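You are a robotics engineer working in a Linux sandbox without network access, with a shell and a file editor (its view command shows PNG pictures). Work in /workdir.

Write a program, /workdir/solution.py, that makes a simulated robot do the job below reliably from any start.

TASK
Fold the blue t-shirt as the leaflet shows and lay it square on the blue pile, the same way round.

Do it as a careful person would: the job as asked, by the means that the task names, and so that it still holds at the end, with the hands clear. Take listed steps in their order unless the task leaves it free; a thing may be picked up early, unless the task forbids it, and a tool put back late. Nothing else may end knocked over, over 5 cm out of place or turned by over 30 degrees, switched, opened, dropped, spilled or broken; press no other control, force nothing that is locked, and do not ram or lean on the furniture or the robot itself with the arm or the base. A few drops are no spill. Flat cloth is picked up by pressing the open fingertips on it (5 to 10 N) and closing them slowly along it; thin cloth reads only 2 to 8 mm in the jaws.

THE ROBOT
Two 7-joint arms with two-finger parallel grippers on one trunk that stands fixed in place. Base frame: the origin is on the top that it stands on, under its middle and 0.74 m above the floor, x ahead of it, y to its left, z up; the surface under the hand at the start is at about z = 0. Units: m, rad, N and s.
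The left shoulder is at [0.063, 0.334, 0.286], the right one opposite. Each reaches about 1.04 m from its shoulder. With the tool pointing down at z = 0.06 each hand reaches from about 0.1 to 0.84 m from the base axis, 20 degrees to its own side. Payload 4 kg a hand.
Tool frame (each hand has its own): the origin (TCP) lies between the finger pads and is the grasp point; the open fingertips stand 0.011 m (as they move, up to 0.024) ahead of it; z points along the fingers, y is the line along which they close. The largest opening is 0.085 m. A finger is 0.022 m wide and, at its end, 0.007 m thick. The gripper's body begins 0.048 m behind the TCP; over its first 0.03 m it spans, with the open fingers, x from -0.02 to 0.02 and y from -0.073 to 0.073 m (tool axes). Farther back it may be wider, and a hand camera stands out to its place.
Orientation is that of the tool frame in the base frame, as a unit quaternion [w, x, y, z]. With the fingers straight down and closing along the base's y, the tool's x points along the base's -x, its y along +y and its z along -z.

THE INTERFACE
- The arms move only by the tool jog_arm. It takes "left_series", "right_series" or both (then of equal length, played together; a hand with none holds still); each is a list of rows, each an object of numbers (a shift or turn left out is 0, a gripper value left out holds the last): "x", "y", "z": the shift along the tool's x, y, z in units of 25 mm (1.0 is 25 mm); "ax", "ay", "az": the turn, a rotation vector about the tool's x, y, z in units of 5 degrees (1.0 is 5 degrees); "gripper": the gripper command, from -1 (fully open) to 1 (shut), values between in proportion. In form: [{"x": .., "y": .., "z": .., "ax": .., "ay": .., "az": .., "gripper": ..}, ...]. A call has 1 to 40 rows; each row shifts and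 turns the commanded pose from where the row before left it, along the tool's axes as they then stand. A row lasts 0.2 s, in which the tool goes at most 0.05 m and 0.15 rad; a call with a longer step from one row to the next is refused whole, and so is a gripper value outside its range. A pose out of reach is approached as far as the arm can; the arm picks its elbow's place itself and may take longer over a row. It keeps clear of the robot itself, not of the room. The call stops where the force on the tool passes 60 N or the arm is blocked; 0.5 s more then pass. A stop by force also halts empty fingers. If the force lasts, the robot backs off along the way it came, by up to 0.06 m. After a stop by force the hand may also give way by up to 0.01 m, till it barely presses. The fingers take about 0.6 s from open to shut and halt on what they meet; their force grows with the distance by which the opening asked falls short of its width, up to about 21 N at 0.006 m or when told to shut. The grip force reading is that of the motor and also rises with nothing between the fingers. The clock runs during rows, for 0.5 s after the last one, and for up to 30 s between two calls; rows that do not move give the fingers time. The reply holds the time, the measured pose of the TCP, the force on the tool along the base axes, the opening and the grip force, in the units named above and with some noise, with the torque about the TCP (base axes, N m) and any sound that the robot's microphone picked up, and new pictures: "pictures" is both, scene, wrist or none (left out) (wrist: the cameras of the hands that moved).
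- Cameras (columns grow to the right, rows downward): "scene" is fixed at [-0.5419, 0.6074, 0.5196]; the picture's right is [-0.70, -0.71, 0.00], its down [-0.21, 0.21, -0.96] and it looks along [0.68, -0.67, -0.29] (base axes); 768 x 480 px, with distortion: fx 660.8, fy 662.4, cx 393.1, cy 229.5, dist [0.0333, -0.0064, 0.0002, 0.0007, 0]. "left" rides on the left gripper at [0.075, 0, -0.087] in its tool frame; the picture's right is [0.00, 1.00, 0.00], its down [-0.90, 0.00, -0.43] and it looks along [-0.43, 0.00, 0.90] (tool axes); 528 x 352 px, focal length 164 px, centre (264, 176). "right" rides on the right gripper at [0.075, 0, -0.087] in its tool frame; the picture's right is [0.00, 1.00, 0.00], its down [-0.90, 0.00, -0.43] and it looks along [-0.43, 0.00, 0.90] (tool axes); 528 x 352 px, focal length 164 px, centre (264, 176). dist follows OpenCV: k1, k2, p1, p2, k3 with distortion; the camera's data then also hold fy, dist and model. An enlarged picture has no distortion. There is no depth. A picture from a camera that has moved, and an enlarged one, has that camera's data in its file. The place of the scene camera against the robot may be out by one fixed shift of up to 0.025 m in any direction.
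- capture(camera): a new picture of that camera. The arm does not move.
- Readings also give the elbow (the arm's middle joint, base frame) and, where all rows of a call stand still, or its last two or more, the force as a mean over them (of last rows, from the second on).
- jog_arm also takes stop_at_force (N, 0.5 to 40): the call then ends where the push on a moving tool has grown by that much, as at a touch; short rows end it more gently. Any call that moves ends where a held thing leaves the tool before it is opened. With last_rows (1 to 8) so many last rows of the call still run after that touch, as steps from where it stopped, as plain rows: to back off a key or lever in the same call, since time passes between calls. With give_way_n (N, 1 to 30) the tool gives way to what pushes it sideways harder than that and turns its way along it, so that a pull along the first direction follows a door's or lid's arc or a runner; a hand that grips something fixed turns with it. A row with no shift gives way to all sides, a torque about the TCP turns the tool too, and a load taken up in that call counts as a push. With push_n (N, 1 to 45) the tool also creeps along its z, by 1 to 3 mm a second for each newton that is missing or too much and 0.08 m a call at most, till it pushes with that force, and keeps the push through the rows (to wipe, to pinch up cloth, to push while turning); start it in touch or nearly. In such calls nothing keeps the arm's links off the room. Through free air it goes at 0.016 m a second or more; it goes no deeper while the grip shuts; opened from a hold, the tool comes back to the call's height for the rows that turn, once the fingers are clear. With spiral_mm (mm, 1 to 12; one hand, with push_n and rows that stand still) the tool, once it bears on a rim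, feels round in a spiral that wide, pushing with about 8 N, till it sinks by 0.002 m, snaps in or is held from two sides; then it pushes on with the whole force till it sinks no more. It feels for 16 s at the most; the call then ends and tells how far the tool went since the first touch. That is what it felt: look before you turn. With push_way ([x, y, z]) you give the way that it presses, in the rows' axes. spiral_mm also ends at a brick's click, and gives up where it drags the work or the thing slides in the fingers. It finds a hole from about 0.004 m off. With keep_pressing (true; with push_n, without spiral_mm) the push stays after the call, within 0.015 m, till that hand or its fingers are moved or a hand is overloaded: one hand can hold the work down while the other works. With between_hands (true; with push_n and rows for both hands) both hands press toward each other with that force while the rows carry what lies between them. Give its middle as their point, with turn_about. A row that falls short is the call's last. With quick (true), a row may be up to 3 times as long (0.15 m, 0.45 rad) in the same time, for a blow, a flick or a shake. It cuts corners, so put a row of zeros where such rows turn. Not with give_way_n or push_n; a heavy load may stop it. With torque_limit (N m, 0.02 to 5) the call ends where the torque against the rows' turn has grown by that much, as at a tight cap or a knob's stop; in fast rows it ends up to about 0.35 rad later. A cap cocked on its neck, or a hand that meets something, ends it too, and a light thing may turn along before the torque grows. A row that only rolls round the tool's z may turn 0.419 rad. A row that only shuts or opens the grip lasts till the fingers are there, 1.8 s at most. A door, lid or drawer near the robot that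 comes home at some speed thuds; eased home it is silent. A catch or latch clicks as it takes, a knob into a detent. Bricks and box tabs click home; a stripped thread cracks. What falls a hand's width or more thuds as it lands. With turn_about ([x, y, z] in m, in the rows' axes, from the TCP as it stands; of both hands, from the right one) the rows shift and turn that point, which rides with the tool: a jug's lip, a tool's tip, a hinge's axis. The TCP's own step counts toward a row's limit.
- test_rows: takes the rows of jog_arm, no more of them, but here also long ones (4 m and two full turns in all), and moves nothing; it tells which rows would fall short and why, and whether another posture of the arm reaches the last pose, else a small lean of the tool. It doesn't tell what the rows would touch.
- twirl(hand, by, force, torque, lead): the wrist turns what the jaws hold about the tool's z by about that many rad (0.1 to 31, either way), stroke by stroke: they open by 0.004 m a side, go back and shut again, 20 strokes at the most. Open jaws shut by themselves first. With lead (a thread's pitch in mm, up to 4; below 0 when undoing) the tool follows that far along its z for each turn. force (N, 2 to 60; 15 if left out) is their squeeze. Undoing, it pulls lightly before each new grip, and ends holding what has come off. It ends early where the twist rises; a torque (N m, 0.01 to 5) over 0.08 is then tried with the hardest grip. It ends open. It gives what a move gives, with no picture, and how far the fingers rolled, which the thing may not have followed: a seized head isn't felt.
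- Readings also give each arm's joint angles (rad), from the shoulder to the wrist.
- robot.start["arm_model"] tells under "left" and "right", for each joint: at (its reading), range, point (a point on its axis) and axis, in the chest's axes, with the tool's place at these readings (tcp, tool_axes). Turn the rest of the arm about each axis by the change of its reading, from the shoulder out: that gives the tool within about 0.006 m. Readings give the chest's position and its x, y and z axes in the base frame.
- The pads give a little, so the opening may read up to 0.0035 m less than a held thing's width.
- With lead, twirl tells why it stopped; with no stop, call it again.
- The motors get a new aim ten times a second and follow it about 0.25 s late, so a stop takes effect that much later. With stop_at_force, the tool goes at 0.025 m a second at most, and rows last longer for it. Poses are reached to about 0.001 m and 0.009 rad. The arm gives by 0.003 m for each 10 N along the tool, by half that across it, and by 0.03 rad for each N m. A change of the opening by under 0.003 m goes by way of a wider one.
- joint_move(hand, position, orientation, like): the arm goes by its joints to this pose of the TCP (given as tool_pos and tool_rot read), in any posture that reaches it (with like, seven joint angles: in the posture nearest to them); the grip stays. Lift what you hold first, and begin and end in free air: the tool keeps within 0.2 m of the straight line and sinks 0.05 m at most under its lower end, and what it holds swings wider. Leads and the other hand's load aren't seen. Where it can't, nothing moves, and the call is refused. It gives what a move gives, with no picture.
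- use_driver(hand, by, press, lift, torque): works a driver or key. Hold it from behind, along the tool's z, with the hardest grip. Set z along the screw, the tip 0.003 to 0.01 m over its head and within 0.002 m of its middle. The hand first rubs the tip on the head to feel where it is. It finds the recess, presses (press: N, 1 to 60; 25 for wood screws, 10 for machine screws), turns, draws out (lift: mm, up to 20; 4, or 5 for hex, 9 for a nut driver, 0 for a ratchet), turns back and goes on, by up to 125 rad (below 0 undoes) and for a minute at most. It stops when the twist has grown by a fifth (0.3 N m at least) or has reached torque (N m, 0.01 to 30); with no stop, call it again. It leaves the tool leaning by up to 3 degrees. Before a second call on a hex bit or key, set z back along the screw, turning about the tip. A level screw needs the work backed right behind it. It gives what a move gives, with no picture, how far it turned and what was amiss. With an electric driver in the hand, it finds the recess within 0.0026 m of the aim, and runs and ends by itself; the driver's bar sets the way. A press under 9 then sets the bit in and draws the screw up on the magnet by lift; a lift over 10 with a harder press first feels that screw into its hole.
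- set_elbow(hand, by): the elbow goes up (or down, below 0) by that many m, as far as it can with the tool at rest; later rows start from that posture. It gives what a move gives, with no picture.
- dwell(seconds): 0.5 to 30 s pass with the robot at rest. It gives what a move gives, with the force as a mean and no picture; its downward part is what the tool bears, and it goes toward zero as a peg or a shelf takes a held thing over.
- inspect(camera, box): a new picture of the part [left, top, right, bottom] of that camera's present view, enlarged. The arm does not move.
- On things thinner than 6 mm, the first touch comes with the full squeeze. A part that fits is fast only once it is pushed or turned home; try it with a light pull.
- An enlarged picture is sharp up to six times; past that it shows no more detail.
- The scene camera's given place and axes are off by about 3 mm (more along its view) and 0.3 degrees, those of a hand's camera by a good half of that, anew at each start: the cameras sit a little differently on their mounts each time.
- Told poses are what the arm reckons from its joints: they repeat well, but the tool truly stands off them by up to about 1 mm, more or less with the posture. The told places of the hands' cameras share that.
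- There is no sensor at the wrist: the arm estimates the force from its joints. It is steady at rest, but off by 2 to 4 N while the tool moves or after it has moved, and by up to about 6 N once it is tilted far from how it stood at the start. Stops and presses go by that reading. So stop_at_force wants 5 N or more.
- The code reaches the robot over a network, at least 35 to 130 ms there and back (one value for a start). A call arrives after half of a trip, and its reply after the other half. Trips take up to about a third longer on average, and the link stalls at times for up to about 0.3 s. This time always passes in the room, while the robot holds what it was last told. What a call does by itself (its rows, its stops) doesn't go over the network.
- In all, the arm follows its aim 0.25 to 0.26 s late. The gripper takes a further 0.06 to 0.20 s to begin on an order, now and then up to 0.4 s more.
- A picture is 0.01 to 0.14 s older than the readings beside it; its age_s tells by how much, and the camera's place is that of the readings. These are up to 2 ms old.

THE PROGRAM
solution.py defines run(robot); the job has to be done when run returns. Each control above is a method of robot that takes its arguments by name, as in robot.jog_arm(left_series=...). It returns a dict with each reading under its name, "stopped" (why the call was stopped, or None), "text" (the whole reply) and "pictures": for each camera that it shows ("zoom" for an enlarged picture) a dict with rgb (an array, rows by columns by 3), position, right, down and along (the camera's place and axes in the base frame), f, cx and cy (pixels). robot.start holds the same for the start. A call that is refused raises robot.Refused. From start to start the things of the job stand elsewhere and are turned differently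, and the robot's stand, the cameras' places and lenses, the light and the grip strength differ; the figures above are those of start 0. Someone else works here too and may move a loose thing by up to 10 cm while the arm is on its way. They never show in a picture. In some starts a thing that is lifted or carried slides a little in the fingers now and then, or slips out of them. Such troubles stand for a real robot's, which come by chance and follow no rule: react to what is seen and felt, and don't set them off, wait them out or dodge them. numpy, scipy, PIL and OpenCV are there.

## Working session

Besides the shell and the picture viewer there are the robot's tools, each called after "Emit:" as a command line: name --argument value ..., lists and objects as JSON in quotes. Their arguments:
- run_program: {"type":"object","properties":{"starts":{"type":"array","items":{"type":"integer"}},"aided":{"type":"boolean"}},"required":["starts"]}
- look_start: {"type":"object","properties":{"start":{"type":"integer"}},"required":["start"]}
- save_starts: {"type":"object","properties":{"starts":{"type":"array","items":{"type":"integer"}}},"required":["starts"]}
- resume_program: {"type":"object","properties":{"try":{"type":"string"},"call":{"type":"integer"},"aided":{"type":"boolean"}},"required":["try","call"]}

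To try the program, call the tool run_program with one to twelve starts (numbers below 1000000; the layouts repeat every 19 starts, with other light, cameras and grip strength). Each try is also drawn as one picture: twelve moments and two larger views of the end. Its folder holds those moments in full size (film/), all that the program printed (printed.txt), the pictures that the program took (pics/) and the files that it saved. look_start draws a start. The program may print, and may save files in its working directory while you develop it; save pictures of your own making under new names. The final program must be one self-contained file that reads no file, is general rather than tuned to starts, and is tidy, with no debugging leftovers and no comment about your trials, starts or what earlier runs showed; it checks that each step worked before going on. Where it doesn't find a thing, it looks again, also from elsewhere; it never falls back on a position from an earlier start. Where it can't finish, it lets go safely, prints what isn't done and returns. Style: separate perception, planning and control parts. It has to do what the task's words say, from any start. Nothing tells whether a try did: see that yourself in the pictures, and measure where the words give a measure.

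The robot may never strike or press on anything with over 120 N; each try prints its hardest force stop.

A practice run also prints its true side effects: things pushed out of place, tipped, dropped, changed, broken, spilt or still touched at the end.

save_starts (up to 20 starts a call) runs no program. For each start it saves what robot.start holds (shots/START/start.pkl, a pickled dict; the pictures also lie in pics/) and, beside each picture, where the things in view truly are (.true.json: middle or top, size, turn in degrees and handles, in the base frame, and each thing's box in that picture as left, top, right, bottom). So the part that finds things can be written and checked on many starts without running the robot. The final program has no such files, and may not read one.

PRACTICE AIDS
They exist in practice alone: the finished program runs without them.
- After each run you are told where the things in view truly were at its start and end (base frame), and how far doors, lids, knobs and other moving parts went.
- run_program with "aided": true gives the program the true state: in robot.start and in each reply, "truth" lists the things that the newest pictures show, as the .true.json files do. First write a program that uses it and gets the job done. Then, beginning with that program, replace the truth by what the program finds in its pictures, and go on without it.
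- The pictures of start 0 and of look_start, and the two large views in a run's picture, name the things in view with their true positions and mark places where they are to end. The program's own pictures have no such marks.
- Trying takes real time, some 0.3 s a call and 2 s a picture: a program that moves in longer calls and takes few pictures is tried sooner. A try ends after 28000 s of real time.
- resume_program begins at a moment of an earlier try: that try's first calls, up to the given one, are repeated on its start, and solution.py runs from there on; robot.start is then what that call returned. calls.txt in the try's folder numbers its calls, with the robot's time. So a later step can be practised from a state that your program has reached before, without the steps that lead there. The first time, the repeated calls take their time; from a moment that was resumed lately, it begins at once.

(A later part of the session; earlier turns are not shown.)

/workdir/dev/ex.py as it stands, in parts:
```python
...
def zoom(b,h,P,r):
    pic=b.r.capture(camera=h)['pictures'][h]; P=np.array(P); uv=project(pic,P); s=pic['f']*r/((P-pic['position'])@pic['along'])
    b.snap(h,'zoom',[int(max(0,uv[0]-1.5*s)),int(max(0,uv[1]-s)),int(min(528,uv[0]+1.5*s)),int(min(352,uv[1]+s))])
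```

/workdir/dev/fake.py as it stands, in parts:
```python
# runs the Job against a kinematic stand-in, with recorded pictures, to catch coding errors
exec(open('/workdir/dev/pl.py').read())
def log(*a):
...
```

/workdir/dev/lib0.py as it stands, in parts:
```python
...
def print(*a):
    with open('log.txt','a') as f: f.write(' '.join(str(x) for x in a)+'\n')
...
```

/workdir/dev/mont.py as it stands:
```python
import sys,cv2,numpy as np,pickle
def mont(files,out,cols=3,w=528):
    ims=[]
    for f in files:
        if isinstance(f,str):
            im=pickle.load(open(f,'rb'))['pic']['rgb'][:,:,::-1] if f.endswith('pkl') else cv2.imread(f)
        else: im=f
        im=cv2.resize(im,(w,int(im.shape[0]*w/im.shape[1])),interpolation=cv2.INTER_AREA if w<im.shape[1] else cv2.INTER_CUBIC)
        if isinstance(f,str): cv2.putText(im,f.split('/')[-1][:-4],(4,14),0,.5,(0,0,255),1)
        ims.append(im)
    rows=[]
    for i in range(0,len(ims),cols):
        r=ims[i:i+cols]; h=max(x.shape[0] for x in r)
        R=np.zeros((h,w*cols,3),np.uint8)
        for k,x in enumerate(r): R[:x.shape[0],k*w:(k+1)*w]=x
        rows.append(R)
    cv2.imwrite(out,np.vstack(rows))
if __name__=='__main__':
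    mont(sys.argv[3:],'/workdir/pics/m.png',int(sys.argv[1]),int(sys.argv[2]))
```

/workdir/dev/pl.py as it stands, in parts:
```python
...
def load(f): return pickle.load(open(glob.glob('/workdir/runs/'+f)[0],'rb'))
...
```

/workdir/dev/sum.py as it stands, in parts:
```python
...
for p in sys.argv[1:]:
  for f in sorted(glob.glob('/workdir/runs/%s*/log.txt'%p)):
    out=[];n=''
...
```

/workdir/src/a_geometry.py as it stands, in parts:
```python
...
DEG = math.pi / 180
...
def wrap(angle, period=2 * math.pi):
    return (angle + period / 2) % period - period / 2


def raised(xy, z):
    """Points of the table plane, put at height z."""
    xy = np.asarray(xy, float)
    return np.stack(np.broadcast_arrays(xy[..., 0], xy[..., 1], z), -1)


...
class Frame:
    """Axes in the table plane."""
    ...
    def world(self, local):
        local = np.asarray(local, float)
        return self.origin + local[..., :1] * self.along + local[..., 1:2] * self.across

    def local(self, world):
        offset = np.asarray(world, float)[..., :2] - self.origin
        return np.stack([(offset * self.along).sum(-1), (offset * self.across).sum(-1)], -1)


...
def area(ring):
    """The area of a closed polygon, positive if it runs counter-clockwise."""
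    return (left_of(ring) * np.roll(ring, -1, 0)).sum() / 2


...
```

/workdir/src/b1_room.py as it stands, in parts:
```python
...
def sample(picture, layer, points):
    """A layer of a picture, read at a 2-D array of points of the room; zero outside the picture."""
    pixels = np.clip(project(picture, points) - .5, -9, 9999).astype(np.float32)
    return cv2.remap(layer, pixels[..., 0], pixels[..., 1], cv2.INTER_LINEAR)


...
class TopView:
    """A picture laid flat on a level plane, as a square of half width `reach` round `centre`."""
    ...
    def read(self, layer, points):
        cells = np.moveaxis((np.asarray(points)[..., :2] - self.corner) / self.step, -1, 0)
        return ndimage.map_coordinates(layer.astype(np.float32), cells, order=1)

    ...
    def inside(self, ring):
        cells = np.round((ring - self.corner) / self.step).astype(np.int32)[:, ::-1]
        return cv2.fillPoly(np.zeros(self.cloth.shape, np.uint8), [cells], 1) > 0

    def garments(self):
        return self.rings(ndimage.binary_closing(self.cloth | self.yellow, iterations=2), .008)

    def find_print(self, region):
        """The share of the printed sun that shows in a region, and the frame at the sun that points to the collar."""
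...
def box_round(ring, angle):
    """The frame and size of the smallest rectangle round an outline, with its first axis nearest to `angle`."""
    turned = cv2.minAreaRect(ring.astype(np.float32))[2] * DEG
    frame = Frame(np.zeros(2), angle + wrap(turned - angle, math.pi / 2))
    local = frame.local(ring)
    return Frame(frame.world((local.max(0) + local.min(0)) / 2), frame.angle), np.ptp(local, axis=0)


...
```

Emit:
run_program --starts '[228,230,231,232,236,238,240,241,242,244,246,258]' --aided false

```text
start 228: the program ran to its end; ended at 385 s after 130 calls; force stops 0; side effects: none; picture: runs/038_start228/film.png
truly, at the start (base frame, m): blue t-shirt middle [0.209, -0.053, 0.026], its own corners (two of the hem, then the upper outer ends) [[0.226, -0.061, 0.001], [0.197, -0.001, 0.001], [0.179, 0.037, 0.005], [0.268, -0.132, 0.001]], the middle of its top edge [0.219, 0.062, 0.001], 24% lying open; leaflet middle [0.479, -0.477, 0.133], turned -89.0 degrees; folded blue t-shirt middle [0.135, -0.567, 0.052], turned -64.0 degrees; folded blue t-shirt middle [0.145, -0.568, 0.031], turned -63.0 degrees; folded blue t-shirt middle [0.138, -0.566, 0.01], turned -66.0 degrees
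truly, at the end (base frame, m): blue t-shirt middle [0.131, -0.57, 0.078], its own corners (two of the hem, then the upper outer ends) [[0.195, -0.509, 0.074], [0.251, -0.591, 0.071], [0.219, -0.605, 0.075], [0.139, -0.541, 0.084]], the middle of its top edge [0.234, -0.522, 0.064], 27% lying open; leaflet middle [0.479, -0.477, 0.133], turned -89.0 degrees; folded blue t-shirt middle [0.135, -0.567, 0.052], turned -64.0 degrees
The shirt lies folded on the pile.

start 230: the program ran to its end; ended at 398 s after 135 calls; force stops 0; side effects: none; picture: runs/038_start230/film.png
truly, at the start (base frame, m): blue t-shirt middle [0.146, -0.177, 0.026], its own corners (two of the hem, then the upper outer ends) [[0.162, -0.167, 0.001], [0.096, -0.158, 0.001], [0.054, -0.154, 0.005], [0.244, -0.169, 0.001]], the middle of its top edge [0.054, -0.107, 0.001], 24% lying open; folded blue t-shirt middle [0.424, -0.446, 0.052], turned -66.0 degrees; folded blue t-shirt middle [0.433, -0.445, 0.031], turned -65.0 degrees; folded blue t-shirt middle [0.424, -0.442, 0.01], turned -67.0 degrees; leaflet middle [0.709, -0.317, 0.133], turned -43.0 degrees
truly, at the end (base frame, m): blue t-shirt middle [0.419, -0.447, 0.077], its own corners (two of the hem, then the upper outer ends) [[0.473, -0.376, 0.07], [0.512, -0.46, 0.068], [0.52, -0.484, 0.073], [0.434, -0.398, 0.082]], the middle of its top edge [0.52, -0.386, 0.063], 29% lying open; folded blue t-shirt middle [0.424, -0.447, 0.052], turned -66.0 degrees; folded blue t-shirt middle [0.433, -0.445, 0.031], turned -65.0 degrees
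The shirt lies folded on the pile.

start 231: the program ran to its end; ended at 587 s after 215 calls; force stops 0; side effects: none; picture: runs/038_start231/film.png
truly, at the start (base frame, m): blue t-shirt middle [0.137, -0.124, 0.026], its own corners (two of the hem, then the upper outer ends) [[0.153, -0.133, 0.001], [0.128, -0.071, 0.001], [0.111, -0.033, 0.005], [0.192, -0.206, 0.001]], the middle of its top edge [0.153, -0.01, 0.001], 24% lying open; leaflet middle [0.447, -0.425, 0.133], turned -97.0 degrees; folded blue t-shirt middle [0.061, -0.564, 0.052], turned -99.0 degrees
truly, at the end (base frame, m): blue t-shirt middle [0.067, -0.56, 0.075], its own corners (two of the hem, then the upper outer ends) [[0.153, -0.507, 0.072], [0.165, -0.64, 0.074], [0.111, -0.629, 0.072], [0.099, -0.501, 0.071]], the middle of its top edge [0.179, -0.575, 0.057], 28% lying open; leaflet middle [0.447, -0.425, 0.133], turned -97.0 degrees
The shirt lies folded on the pile.

start 232: the program ran to its end; ended at 516 s after 175 calls; force stops 0; side effects: none; picture: runs/038_start232/film.png
truly, at the start (base frame, m): blue t-shirt middle [0.221, -0.147, 0.026], its own corners (two of the hem, then the upper outer ends) [[0.24, -0.146, 0.001], [0.187, -0.105, 0.001], [0.153, -0.08, 0.005], [0.309, -0.19, 0.001]], the middle of its top edge [0.177, -0.04, 0.001], 24% lying open; folded blue t-shirt middle [0.432, -0.504, 0.052], turned -54.0 degrees; folded blue t-shirt middle [0.445, -0.503, 0.031], turned -52.0 degrees; folded blue t-shirt middle [0.438, -0.504, 0.01], turned -55.0 degrees; leaflet middle [0.623, -0.301, 0.133], turned -46.0 degrees
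truly, at the end (base frame, m): blue t-shirt middle [0.43, -0.512, 0.076], its own corners (two of the hem, then the upper outer ends) [[0.476, -0.412, 0.075], [0.53, -0.482, 0.071], [0.492, -0.55, 0.074], [0.427, -0.465, 0.082]], the middle of its top edge [0.515, -0.443, 0.064], 26% lying open; folded blue t-shirt middle [0.431, -0.504, 0.052], turned -54.0 degrees; folded blue t-shirt middle [0.445, -0.504, 0.031], turned -53.0 degrees; folded blue t-shirt middle [0.437, -0.505, 0.01], turned -55.0 degrees
The shirt lies folded on the pile.

start 236: the program ran to its end; ended at 1119 s after 405 calls; force stops 0; side effects: none; picture: runs/038_start236/film.png
truly, at the start (base frame, m): blue t-shirt middle [0.236, -0.146, 0.026], its own corners (two of the hem, then the upper outer ends) [[0.254, -0.14, 0.001], [0.192, -0.115, 0.001], [0.153, -0.1, 0.005], [0.333, -0.164, 0.001]], the middle of its top edge [0.166, -0.054, 0.001], 24% lying open; folded blue t-shirt middle [0.511, -0.522, 0.052], turned -33.0 degrees; folded blue t-shirt middle [0.516, -0.51, 0.031], turned -32.0 degrees; folded blue t-shirt middle [0.508, -0.511, 0.01], turned -35.0 degrees; leaflet middle [0.583, -0.173, 0.133], turned -47.0 degrees
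truly, at the end (base frame, m): blue t-shirt middle [0.509, -0.527, 0.076], its own corners (two of the hem, then the upper outer ends) [[0.506, -0.431, 0.067], [0.606, -0.473, 0.069], [0.575, -0.516, 0.081], [0.495, -0.489, 0.082]], the middle of its top edge [0.563, -0.426, 0.064], 29% lying open; folded blue t-shirt middle [0.511, -0.522, 0.052], turned -33.0 degrees
Beginning again, because the shirt does not lie square.
The shirt lies folded on the pile.

start 238: the program ran to its end; ended at 1417 s after 487 calls; force stops 0; side effects: none; picture: runs/038_start238/film.png
truly, at the start (base frame, m): blue t-shirt middle [0.145, -0.066, 0.026], its own corners (two of the hem, then the upper outer ends) [[0.164, -0.065, 0.001], [0.11, -0.026, 0.001], [0.075, -0.002, 0.005], [0.235, -0.106, 0.001]], the middle of its top edge [0.098, 0.039, 0.001], 24% lying open; leaflet middle [0.422, -0.421, 0.133], turned -74.0 degrees
truly, at the end (base frame, m): blue t-shirt middle [0.328, -0.005, 0.009], its own corners (two of the hem, then the upper outer ends) [[0.335, 0.235, 0.002], [0.543, 0.124, 0.004], [0.351, -0.161, 0.021], [0.181, -0.031, 0.001]], the middle of its top edge [0.239, -0.172, 0.02], 71% lying open; leaflet middle [0.422, -0.421, 0.133], turned -74.0 degrees
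truly, parts that move: order box lid flap turns from 90 (shut) to 0 (open) degrees: 0 at the start, 0 to 0 on the way, 0 at the end
Beginning again, because the shirt will not lie flat.
Beginning again, because the sides are not folded straight.
Not finished: the shirt is not folded and laid on the pile (the shirt will not lie flat).

start 240: the program ran to its end; ended at 384 s after 124 calls; force stops 0; side effects: none; picture: runs/038_start240/film.png
truly, at the start (base frame, m): blue t-shirt middle [0.228, -0.141, 0.026], its own corners (two of the hem, then the upper outer ends) [[0.244, -0.132, 0.001], [0.178, -0.123, 0.001], [0.136, -0.118, 0.005], [0.326, -0.135, 0.001]], the middle of its top edge [0.137, -0.071, 0.001], 24% lying open; folded blue t-shirt middle [0.43, -0.547, 0.052], turned -48.0 degrees; folded blue t-shirt middle [0.44, -0.543, 0.031], turned -47.0 degrees; folded blue t-shirt middle [0.433, -0.544, 0.01], turned -49.0 degrees; leaflet middle [0.647, -0.29, 0.133], turned -42.0 degrees
truly, at the end (base frame, m): blue t-shirt middle [0.432, -0.562, 0.077], its own corners (two of the hem, then the upper outer ends) [[0.445, -0.45, 0.072], [0.54, -0.546, 0.072], [0.5, -0.59, 0.086], [0.424, -0.533, 0.081]], the middle of its top edge [0.516, -0.483, 0.064], 29% lying open; folded blue t-shirt middle [0.432, -0.551, 0.052], turned -50.0 degrees; folded blue t-shirt middle [0.443, -0.547, 0.031], turned -48.0 degrees; folded blue t-shirt middle [0.435, -0.548, 0.01], turned -51.0 degrees
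The shirt lies folded on the pile.

start 241: the program ran to its end; ended at 565 s after 197 calls; force stops 0; side effects: none; picture: runs/038_start241/film.png
truly, at the start (base frame, m): blue t-shirt middle [0.18, -0.106, 0.026], its own corners (two of the hem, then the upper outer ends) [[0.196, -0.097, 0.001], [0.13, -0.087, 0.001], [0.088, -0.081, 0.005], [0.278, -0.101, 0.001]], the middle of its top edge [0.09, -0.034, 0.001], 24% lying open; folded blue t-shirt middle [0.452, -0.47, 0.052], turned -33.0 degrees; folded blue t-shirt middle [0.457, -0.458, 0.031], turned -32.0 degrees; folded blue t-shirt middle [0.449, -0.46, 0.01], turned -35.0 degrees; leaflet middle [0.677, -0.238, 0.133], turned -49.0 degrees
truly, at the end (base frame, m): blue t-shirt middle [0.444, -0.476, 0.075], its own corners (two of the hem, then the upper outer ends) [[0.472, -0.383, 0.07], [0.554, -0.433, 0.071], [0.449, -0.417, 0.086], [0.405, -0.425, 0.079]], the middle of its top edge [0.517, -0.386, 0.064], 28% lying open; folded blue t-shirt middle [0.456, -0.472, 0.052], turned -36.0 degrees; folded blue t-shirt middle [0.457, -0.458, 0.031], turned -32.0 degrees
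The shirt lies folded on the pile.

start 242: the program ran to its end; ended at 723 s after 240 calls; force stops 0; side effects: none; picture: runs/038_start242/film.png
truly, at the start (base frame, m): blue t-shirt middle [0.206, -0.12, 0.026], its own corners (two of the hem, then the upper outer ends) [[0.223, -0.112, 0.001], [0.158, -0.097, 0.001], [0.117, -0.088, 0.005], [0.305, -0.124, 0.001]], the middle of its top edge [0.123, -0.041, 0.001], 24% lying open; leaflet middle [0.613, -0.256, 0.133], turned -44.0 degrees; folded blue t-shirt middle [0.439, -0.519, 0.052], turned -30.0 degrees; folded blue t-shirt middle [0.445, -0.509, 0.031], turned -28.0 degrees; folded blue t-shirt middle [0.436, -0.51, 0.01], turned -31.0 degrees
truly, at the end (base frame, m): blue t-shirt middle [0.437, -0.526, 0.075], its own corners (two of the hem, then the upper outer ends) [[0.424, -0.407, 0.069], [0.518, -0.451, 0.071], [0.515, -0.513, 0.072], [0.399, -0.472, 0.071]], the middle of its top edge [0.486, -0.429, 0.064], 28% lying open; folded blue t-shirt middle [0.439, -0.519, 0.052], turned -30.0 degrees; folded blue t-shirt middle [0.445, -0.509, 0.031], turned -29.0 degrees; folded blue t-shirt middle [0.436, -0.51, 0.01], turned -31.0 degrees
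The shirt lies folded on the pile.

start 244: the program ran to its end; ended at 836 s after 295 calls; force stops 0; side effects: none; picture: runs/038_start244/film.png
truly, at the start (base frame, m): blue t-shirt middle [0.147, -0.173, 0.026], its own corners (two of the hem, then the upper outer ends) [[0.162, -0.162, 0.001], [0.095, -0.159, 0.001], [0.053, -0.158, 0.005], [0.244, -0.158, 0.001]], the middle of its top edge [0.05, -0.111, 0.001], 24% lying open; folded blue t-shirt middle [0.336, -0.474, 0.052], turned -39.0 degrees; folded blue t-shirt middle [0.341, -0.462, 0.031], turned -38.0 degrees; folded blue t-shirt middle [0.335, -0.465, 0.01], turned -40.0 degrees
truly, at the end (base frame, m): blue t-shirt middle [0.324, -0.484, 0.076], its own corners (two of the hem, then the upper outer ends) [[0.352, -0.383, 0.067], [0.418, -0.425, 0.071], [0.402, -0.458, 0.078], [0.313, -0.458, 0.078]], the middle of its top edge [0.383, -0.395, 0.067], 25% lying open; folded blue t-shirt middle [0.336, -0.474, 0.052], turned -39.0 degrees; folded blue t-shirt middle [0.341, -0.462, 0.031], turned -38.0 degrees; folded blue t-shirt middle [0.335, -0.465, 0.01], turned -40.0 degrees
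Beginning again, because the sides are not folded straight.
The shirt lies folded on the pile.

start 246: the program ran to its end; ended at 600 s after 208 calls; force stops 0; side effects: none; picture: runs/038_start246/film.png
truly, at the start (base frame, m): blue t-shirt middle [0.223, -0.147, 0.026], its own corners (two of the hem, then the upper outer ends) [[0.242, -0.143, 0.001], [0.182, -0.113, 0.001], [0.144, -0.095, 0.005], [0.319, -0.173, 0.001]], the middle of its top edge [0.161, -0.051, 0.001], 24% lying open; folded blue t-shirt middle [0.464, -0.579, 0.052], turned -46.0 degrees; folded blue t-shirt middle [0.473, -0.572, 0.031], turned -45.0 degrees; folded blue t-shirt middle [0.466, -0.575, 0.01], turned -47.0 degrees; leaflet middle [0.682, -0.337, 0.133], turned -39.0 degrees
truly, at the end (base frame, m): blue t-shirt middle [0.445, -0.582, 0.076], its own corners (two of the hem, then the upper outer ends) [[0.471, -0.51, 0.072], [0.556, -0.551, 0.071], [0.533, -0.545, 0.069], [0.42, -0.517, 0.079]], the middle of its top edge [0.508, -0.481, 0.064], 27% lying open; folded blue t-shirt middle [0.464, -0.579, 0.052], turned -46.0 degrees; folded blue t-shirt middle [0.473, -0.572, 0.031], turned -45.0 degrees
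The shirt lies folded on the pile.

start 258: the program ran to its end; ended at 1564 s after 580 calls; force stops 0; side effects: none; picture: runs/038_start258/film.png
truly, at the start (base frame, m): blue t-shirt middle [0.193, -0.165, 0.026], its own corners (two of the hem, then the upper outer ends) [[0.21, -0.174, 0.001], [0.183, -0.112, 0.001], [0.165, -0.074, 0.005], [0.25, -0.245, 0.001]], the middle of its top edge [0.206, -0.051, 0.001], 24% lying open; leaflet middle [0.387, -0.605, 0.133], turned -89.0 degrees; folded blue t-shirt middle [0.086, -0.551, 0.052], turned -109.0 degrees; folded blue t-shirt middle [0.094, -0.558, 0.031], turned -108.0 degrees
truly, at the end (base frame, m): blue t-shirt middle [0.084, -0.541, 0.075], its own corners (two of the hem, then the upper outer ends) [[0.201, -0.514, 0.071], [0.138, -0.63, 0.075], [0.098, -0.643, 0.077], [0.151, -0.577, 0.071]], the middle of its top edge [0.175, -0.6, 0.056], 29% lying open; leaflet middle [0.387, -0.605, 0.133], turned -89.0 degrees
Beginning again, because the shirt does not lie square.
Beginning again, because the folded shirt is not square.
The shirt lies folded on the pile.
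```

```bash
cd /workdir; cat runs/038_start228/pics/$(ls runs/038_start228/pics | grep json | tail -1); cat dev/lay.py; cat > dev/pic.py <<'E'
import json,os
def pic(f):
    j=json.load(open(f[:-4]+'.json')); j=j.get('camera',j) if isinstance(j.get('camera'),dict) else j
    p={k:(np.array(v) if isinstance(v,list) else v) for k,v in j.items()}; p['rgb']=np.ascontiguousarray(cv2.imread(f)[...,::-1]); return p
PILES={0:(.135,-.567,-64),1:(.406,-.399,-58),2:(.424,-.446,-66),3:(.061,-.564,-99),4:(.432,-.504,-54),5:(.399,-.437,-44),6:(.418,-.469,-18),7:(.132,-.539,-75),8:(.511,-.522,-33),9:(.455,-.523,-60),10:(.079,-.586,-108),11:(.086,-.551,-109),12:(.43,-.547,-48),13:(.452,-.47,-33),14:(.439,-.519,-30),15:(.391,-.494,-28),16:(.336,-.474,-39),17:(.363,-.46,-54),18:(.464,-.579,-46)}
ENDS={240:(.432,-.551,-50),241:(.456,-.472,-36)}
def true_pile(n):
    x,y,a=ENDS.get(n,PILES[n%19]); return Frame(np.array([x,y]),(a+90)*DEG)
def zooms(r,on_pile):
    return [f for f in sorted(glob.glob(r+'/pics/*zoom.png')) if (json.load(open(f[:-4]+'.json'))['position'][1]<-.25)==on_pile]
def grid(ims,n):
    while len(ims)%n: ims.append(ims[0]*0)
    cv2.imwrite('/workdir/pics/m.png',np.vstack([np.hstack(ims[i:i+n]) for i in range(0,len(ims),n)])[...,::-1])
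E
cat > dev/meas.py <<'E'
# last picture over the pile of each run (or given pngs): outline in the true pile's frame
exec(open('/workdir/dev/pl.py').read()); exec(open('/workdir/dev/pic.py').read())
fs=sum([[a] if a.endswith('png') else [zooms(r,True)[-1] for r in sorted(glob.glob('runs/%s*'%a))] for a in sys.argv[1:]],[]); ims=[]; px=400
for f in fs:
    n=int(f.split('start')[1].split('/')[0]); p=pic(f); F=true_pile(n)
    v=TopView(p,F.origin,.25,.075); ring=max(v.garments(),key=area); l=F.local(ring); pts=F.local(v.points[v.inside(ring)])
    sh,pr=v.find_print(v.inside(ring)); B,size=box_round(ring,F.angle)
    e=np.r_[l[:,0].max()-.1145,-l[:,0].min()-.1145,l[:,1].max()-.0945,-l[:,1].min()-.0945]
    print(n,f[-12:-9],'edges(collar,crease,left,right)',(e*1000).round(),'size-pile',((size-(.229,.189))*1000).round(),'fill %.2f'%(area(ring)/size.prod()),'box %.0f'%(wrap(B.angle-F.angle)/DEG),*(('print %.0f'%(wrap(pr.angle-F.angle)/DEG),(F.local(pr.origin)*1000).round()) if pr else ()))
    g=np.linspace(.17,-.17,px); im=np.ascontiguousarray(sample(p,p['rgb'],raised(F.world(np.stack(np.meshgrid(g,g,indexing='ij'),-1)),.075)))
    to=lambda l:np.round((.17-np.array(l)[:,::-1])/.34*(px-1)).astype(np.int32); sq=np.array([(1,1),(1,-1),(-1,-1),(-1,1)])
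    cv2.polylines(im,[to(sq*(.1145,.0945))],True,(255,0,0),1); cv2.polylines(im,[to(sq*(.1395,.1195))],True,(0,160,0),1)
    cv2.putText(im,'%d/%s'%(n,f[-12:-9]),(3,14),0,.5,(255,0,0),1); ims.append(im)
grid(ims,4)
E
python dev/meas.py 038
```

```text
{"position": [0.1399, -0.5812, 0.4172], "right": [-0.9535, -0.3013, -0.0022], "down": [-0.2728, 0.8603, 0.4308], "along": [-0.1279, 0.4115, -0.9024], "f": 273.4, "cx": 264.8, "cy": 293.1, "age_s": 0.027}import json,glob,numpy as np,cv2,sys,math
sys.path.insert(0,'/workdir/dev')
from mont import mont
def things(s):
    T={}
    for f in glob.glob(f'/workdir/shots/{s}/pics/*.true.json'):
        for t in json.load(open(f))['things']:
            k=t['name']
            if k.startswith('folded') and t['centre'][2]<.045: continue
            T[k]=t
    return T
def rect(c,size,yaw):
    a=math.radians(yaw);e=np.array([math.cos(a),math.sin(a)]);f=np.array([-e[1],e[0]])
    return np.array([np.array(c[:2])+e*i*size[0]/2+f*j*size[1]/2 for i,j in((-1,-1),(1,-1),(1,1),(-1,1))])
if __name__=='__main__':
    ims=[]
    for s in range(19):
        T=things(s); im=np.full((330,400,3),255,np.uint8)
        px=lambda p:np.stack([(.55-np.asarray(p)[...,1])/.0035,(.9-np.asarray(p)[...,0])/.0035],-1).astype(np.int32)
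        for x in np.arange(-.2,1,.1):
            for y in np.arange(-.8,.7,.1): cv2.circle(im,tuple(map(int,px([x,y]))),1,(180,180,180),-1)
        for c in[(0,0),(.06,.33),(.06,-.33)]: cv2.circle(im,tuple(map(int,px(c))),14,(0,0,255),1)
        for k,t in T.items():
            if 'size' in t:
                r=rect(t['centre'],t['size'],t['yaw']); cv2.polylines(im,[px(r)],True,(255,0,0) if 'fold' in k else (0,0,0),1)
                if 'fold' in k: cv2.circle(im,tuple(map(int,px(r[2:].mean(0)))),4,(255,0,0),1)
                if k not in('leaflet','folded blue t-shirt'): print(s,k,t['centre'],t['size'])
            else: cv2.polylines(im,[px(np.array(t['corners'])[:,:2])],True,(255,100,0),1)
        w=[[.62,.5],[.62,-.9]] if s in(0,3,7,10,11) else [[.08,.55],[.9,-.27]]
        cv2.polylines(im,[px(np.array(w))],False,(0,120,0),1)
        cv2.putText(im,str(s),(5,25),0,.8,(0,0,255),2); cv2.rectangle(im,(0,0),(399,329),(0,0,0),1); ims.append(im)
    mont(ims,'/workdir/pics/m.png',5,400)
228 153 edges(collar,crease,left,right) [ 3. -3. -4.  4.] size-pile [-1.  0.] fill 0.88 box 1 print -2 [2. 2.]
230 160 edges(collar,crease,left,right) [4. 2. 3. 5.] size-pile [6. 9.] fill 0.88 box 0 print 2 [-1. 14.]
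231 247 edges(collar,crease,left,right) [ 12. -10.  10.   7.] size-pile [ 2. 17.] fill 0.87 box 1 print 0 [ 2. -9.]
232 203 edges(collar,crease,left,right) [ 2. -5.  2.  4.] size-pile [-5.  2.] fill 0.89 box 5 print 1 [-7.  1.]
236 446 edges(collar,crease,left,right) [ 6.  0.  4. 14.] size-pile [ 0. 20.] fill 0.86 box 4 print 2 [-2. -3.]
238 009 edges(collar,crease,left,right) [-11. -11.  -9. -10.] size-pile [-23. -20.] fill 0.91 box 1 print 1 [-14.   1.]
240 149 edges(collar,crease,left,right) [ 4. -2. 10. 15.] size-pile [-1. 23.] fill 0.87 box 2 print 2 [-8.  2.]
241 226 edges(collar,crease,left,right) [3. 1. 5. 7.] size-pile [ 3. 11.] fill 0.87 box -0 print 1 [-7.  7.]
242 272 edges(collar,crease,left,right) [ 3. -7.  7.  5.] size-pile [-5. 12.] fill 0.85 box 2 print 2 [-7. -5.]
244 333 edges(collar,crease,left,right) [ -8.   8.   2. -11.] size-pile [-6. -9.] fill 0.88 box 4 print 3 [-18.  10.]
246 241 edges(collar,crease,left,right) [  1.  18.  17. -13.] size-pile [5. 8.] fill 0.85 box 10 print 10 [-10.  26.]
258 629 edges(collar,crease,left,right) [-1. 13. 19. 20.] size-pile [-0. 29.] fill 0.85 box -11 print -11 [-9.  9.]
```

View /workdir/pics/m.png

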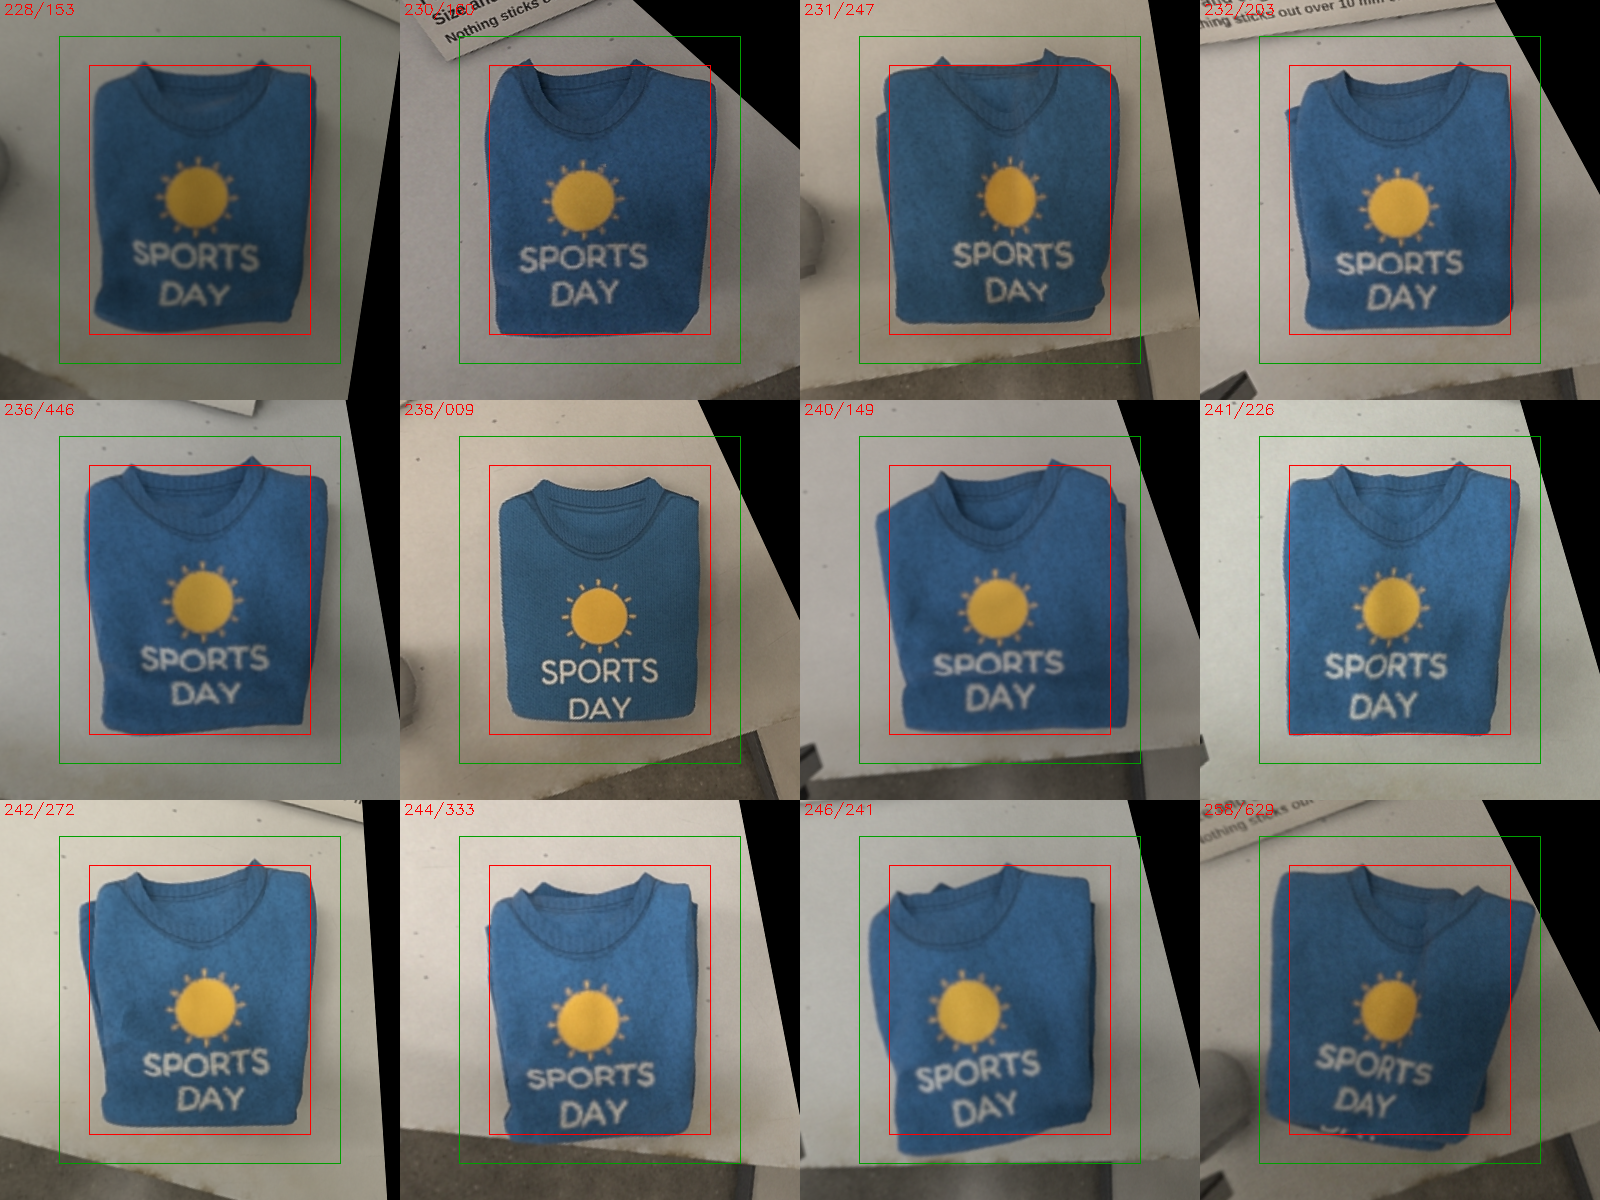

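```bash
cd /workdir && F=$(python - <<'E'
exec(open('/workdir/dev/pl.py').read()); exec(open('/workdir/dev/pic.py').read())
for n in (231,236,258): print(*zooms('runs/038_start%d'%n,True)[2:])
E
); python dev/meas.py $F
```

```text
231 236 edges(collar,crease,left,right) [ 23. -10.  10.   5.] size-pile [13. 15.] fill 0.85 box 0 print 3 [19. -7.]
231 247 edges(collar,crease,left,right) [ 12. -10.  10.   7.] size-pile [ 2. 17.] fill 0.87 box 1 print 0 [ 2. -9.]
236 203 edges(collar,crease,left,right) [-10.   4.   6.  22.] size-pile [-7. 28.] fill 0.85 box 1 print -5 [-17. -13.]
236 210 edges(collar,crease,left,right) [-10.   4.   6.  22.] size-pile [-7. 28.] fill 0.85 box 1 print -5 [-17. -13.]
236 429 edges(collar,crease,left,right) [-11. -10.  -9.  -9.] size-pile [-22. -18.] fill 0.90 box 1 print 1 [-14.   1.]
236 446 edges(collar,crease,left,right) [ 6.  0.  4. 14.] size-pile [ 0. 20.] fill 0.86 box 4 print 2 [-2. -3.]
258 155 edges(collar,crease,left,right) [25. -9.  6. 10.] size-pile [12. 15.] fill 0.83 box 9 print 5 [ 33. -13.]
258 169 edges(collar,crease,left,right) [ 9. -3. 44. -5.] size-pile [-6. 23.] fill 0.90 box -8 print -8 [11. 28.]
258 176 edges(collar,crease,left,right) [ 9. -4. 44. -5.] size-pile [-7. 24.] fill 0.90 box -8 print -8 [11. 28.]
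258 190 edges(collar,crease,left,right) [10. -3. 44. -3.] size-pile [-7. 24.] fill 0.89 box -9 print -6 [10. 31.]
258 204 edges(collar,crease,left,right) [ 8. -1. 45. -4.] size-pile [-7. 23.] fill 0.88 box -8 print -5 [ 5. 34.]
258 219 edges(collar,crease,left,right) [ 0.  3. 46. -9.] size-pile [-11.  24.] fill 0.86 box -9 print -5 [-1. 37.]
258 414 edges(collar,crease,left,right) [ -6.  -4.  17. -16.] size-pile [-21.  -3.] fill 0.86 box -8 print -10 [-13.  23.]
258 600 edges(collar,crease,left,right) [ -6.  -5.  18. -16.] size-pile [-21.  -4.] fill 0.86 box -8 print -10 [-13.  23.]
258 618 edges(collar,crease,left,right) [18.  9. 20. 20.] size-pile [20. 28.] fill 0.83 box -7 print -11 [35. -5.]
258 629 edges(collar,crease,left,right) [-1. 13. 19. 20.] size-pile [-0. 29.] fill 0.85 box -11 print -11 [-9.  9.]
```

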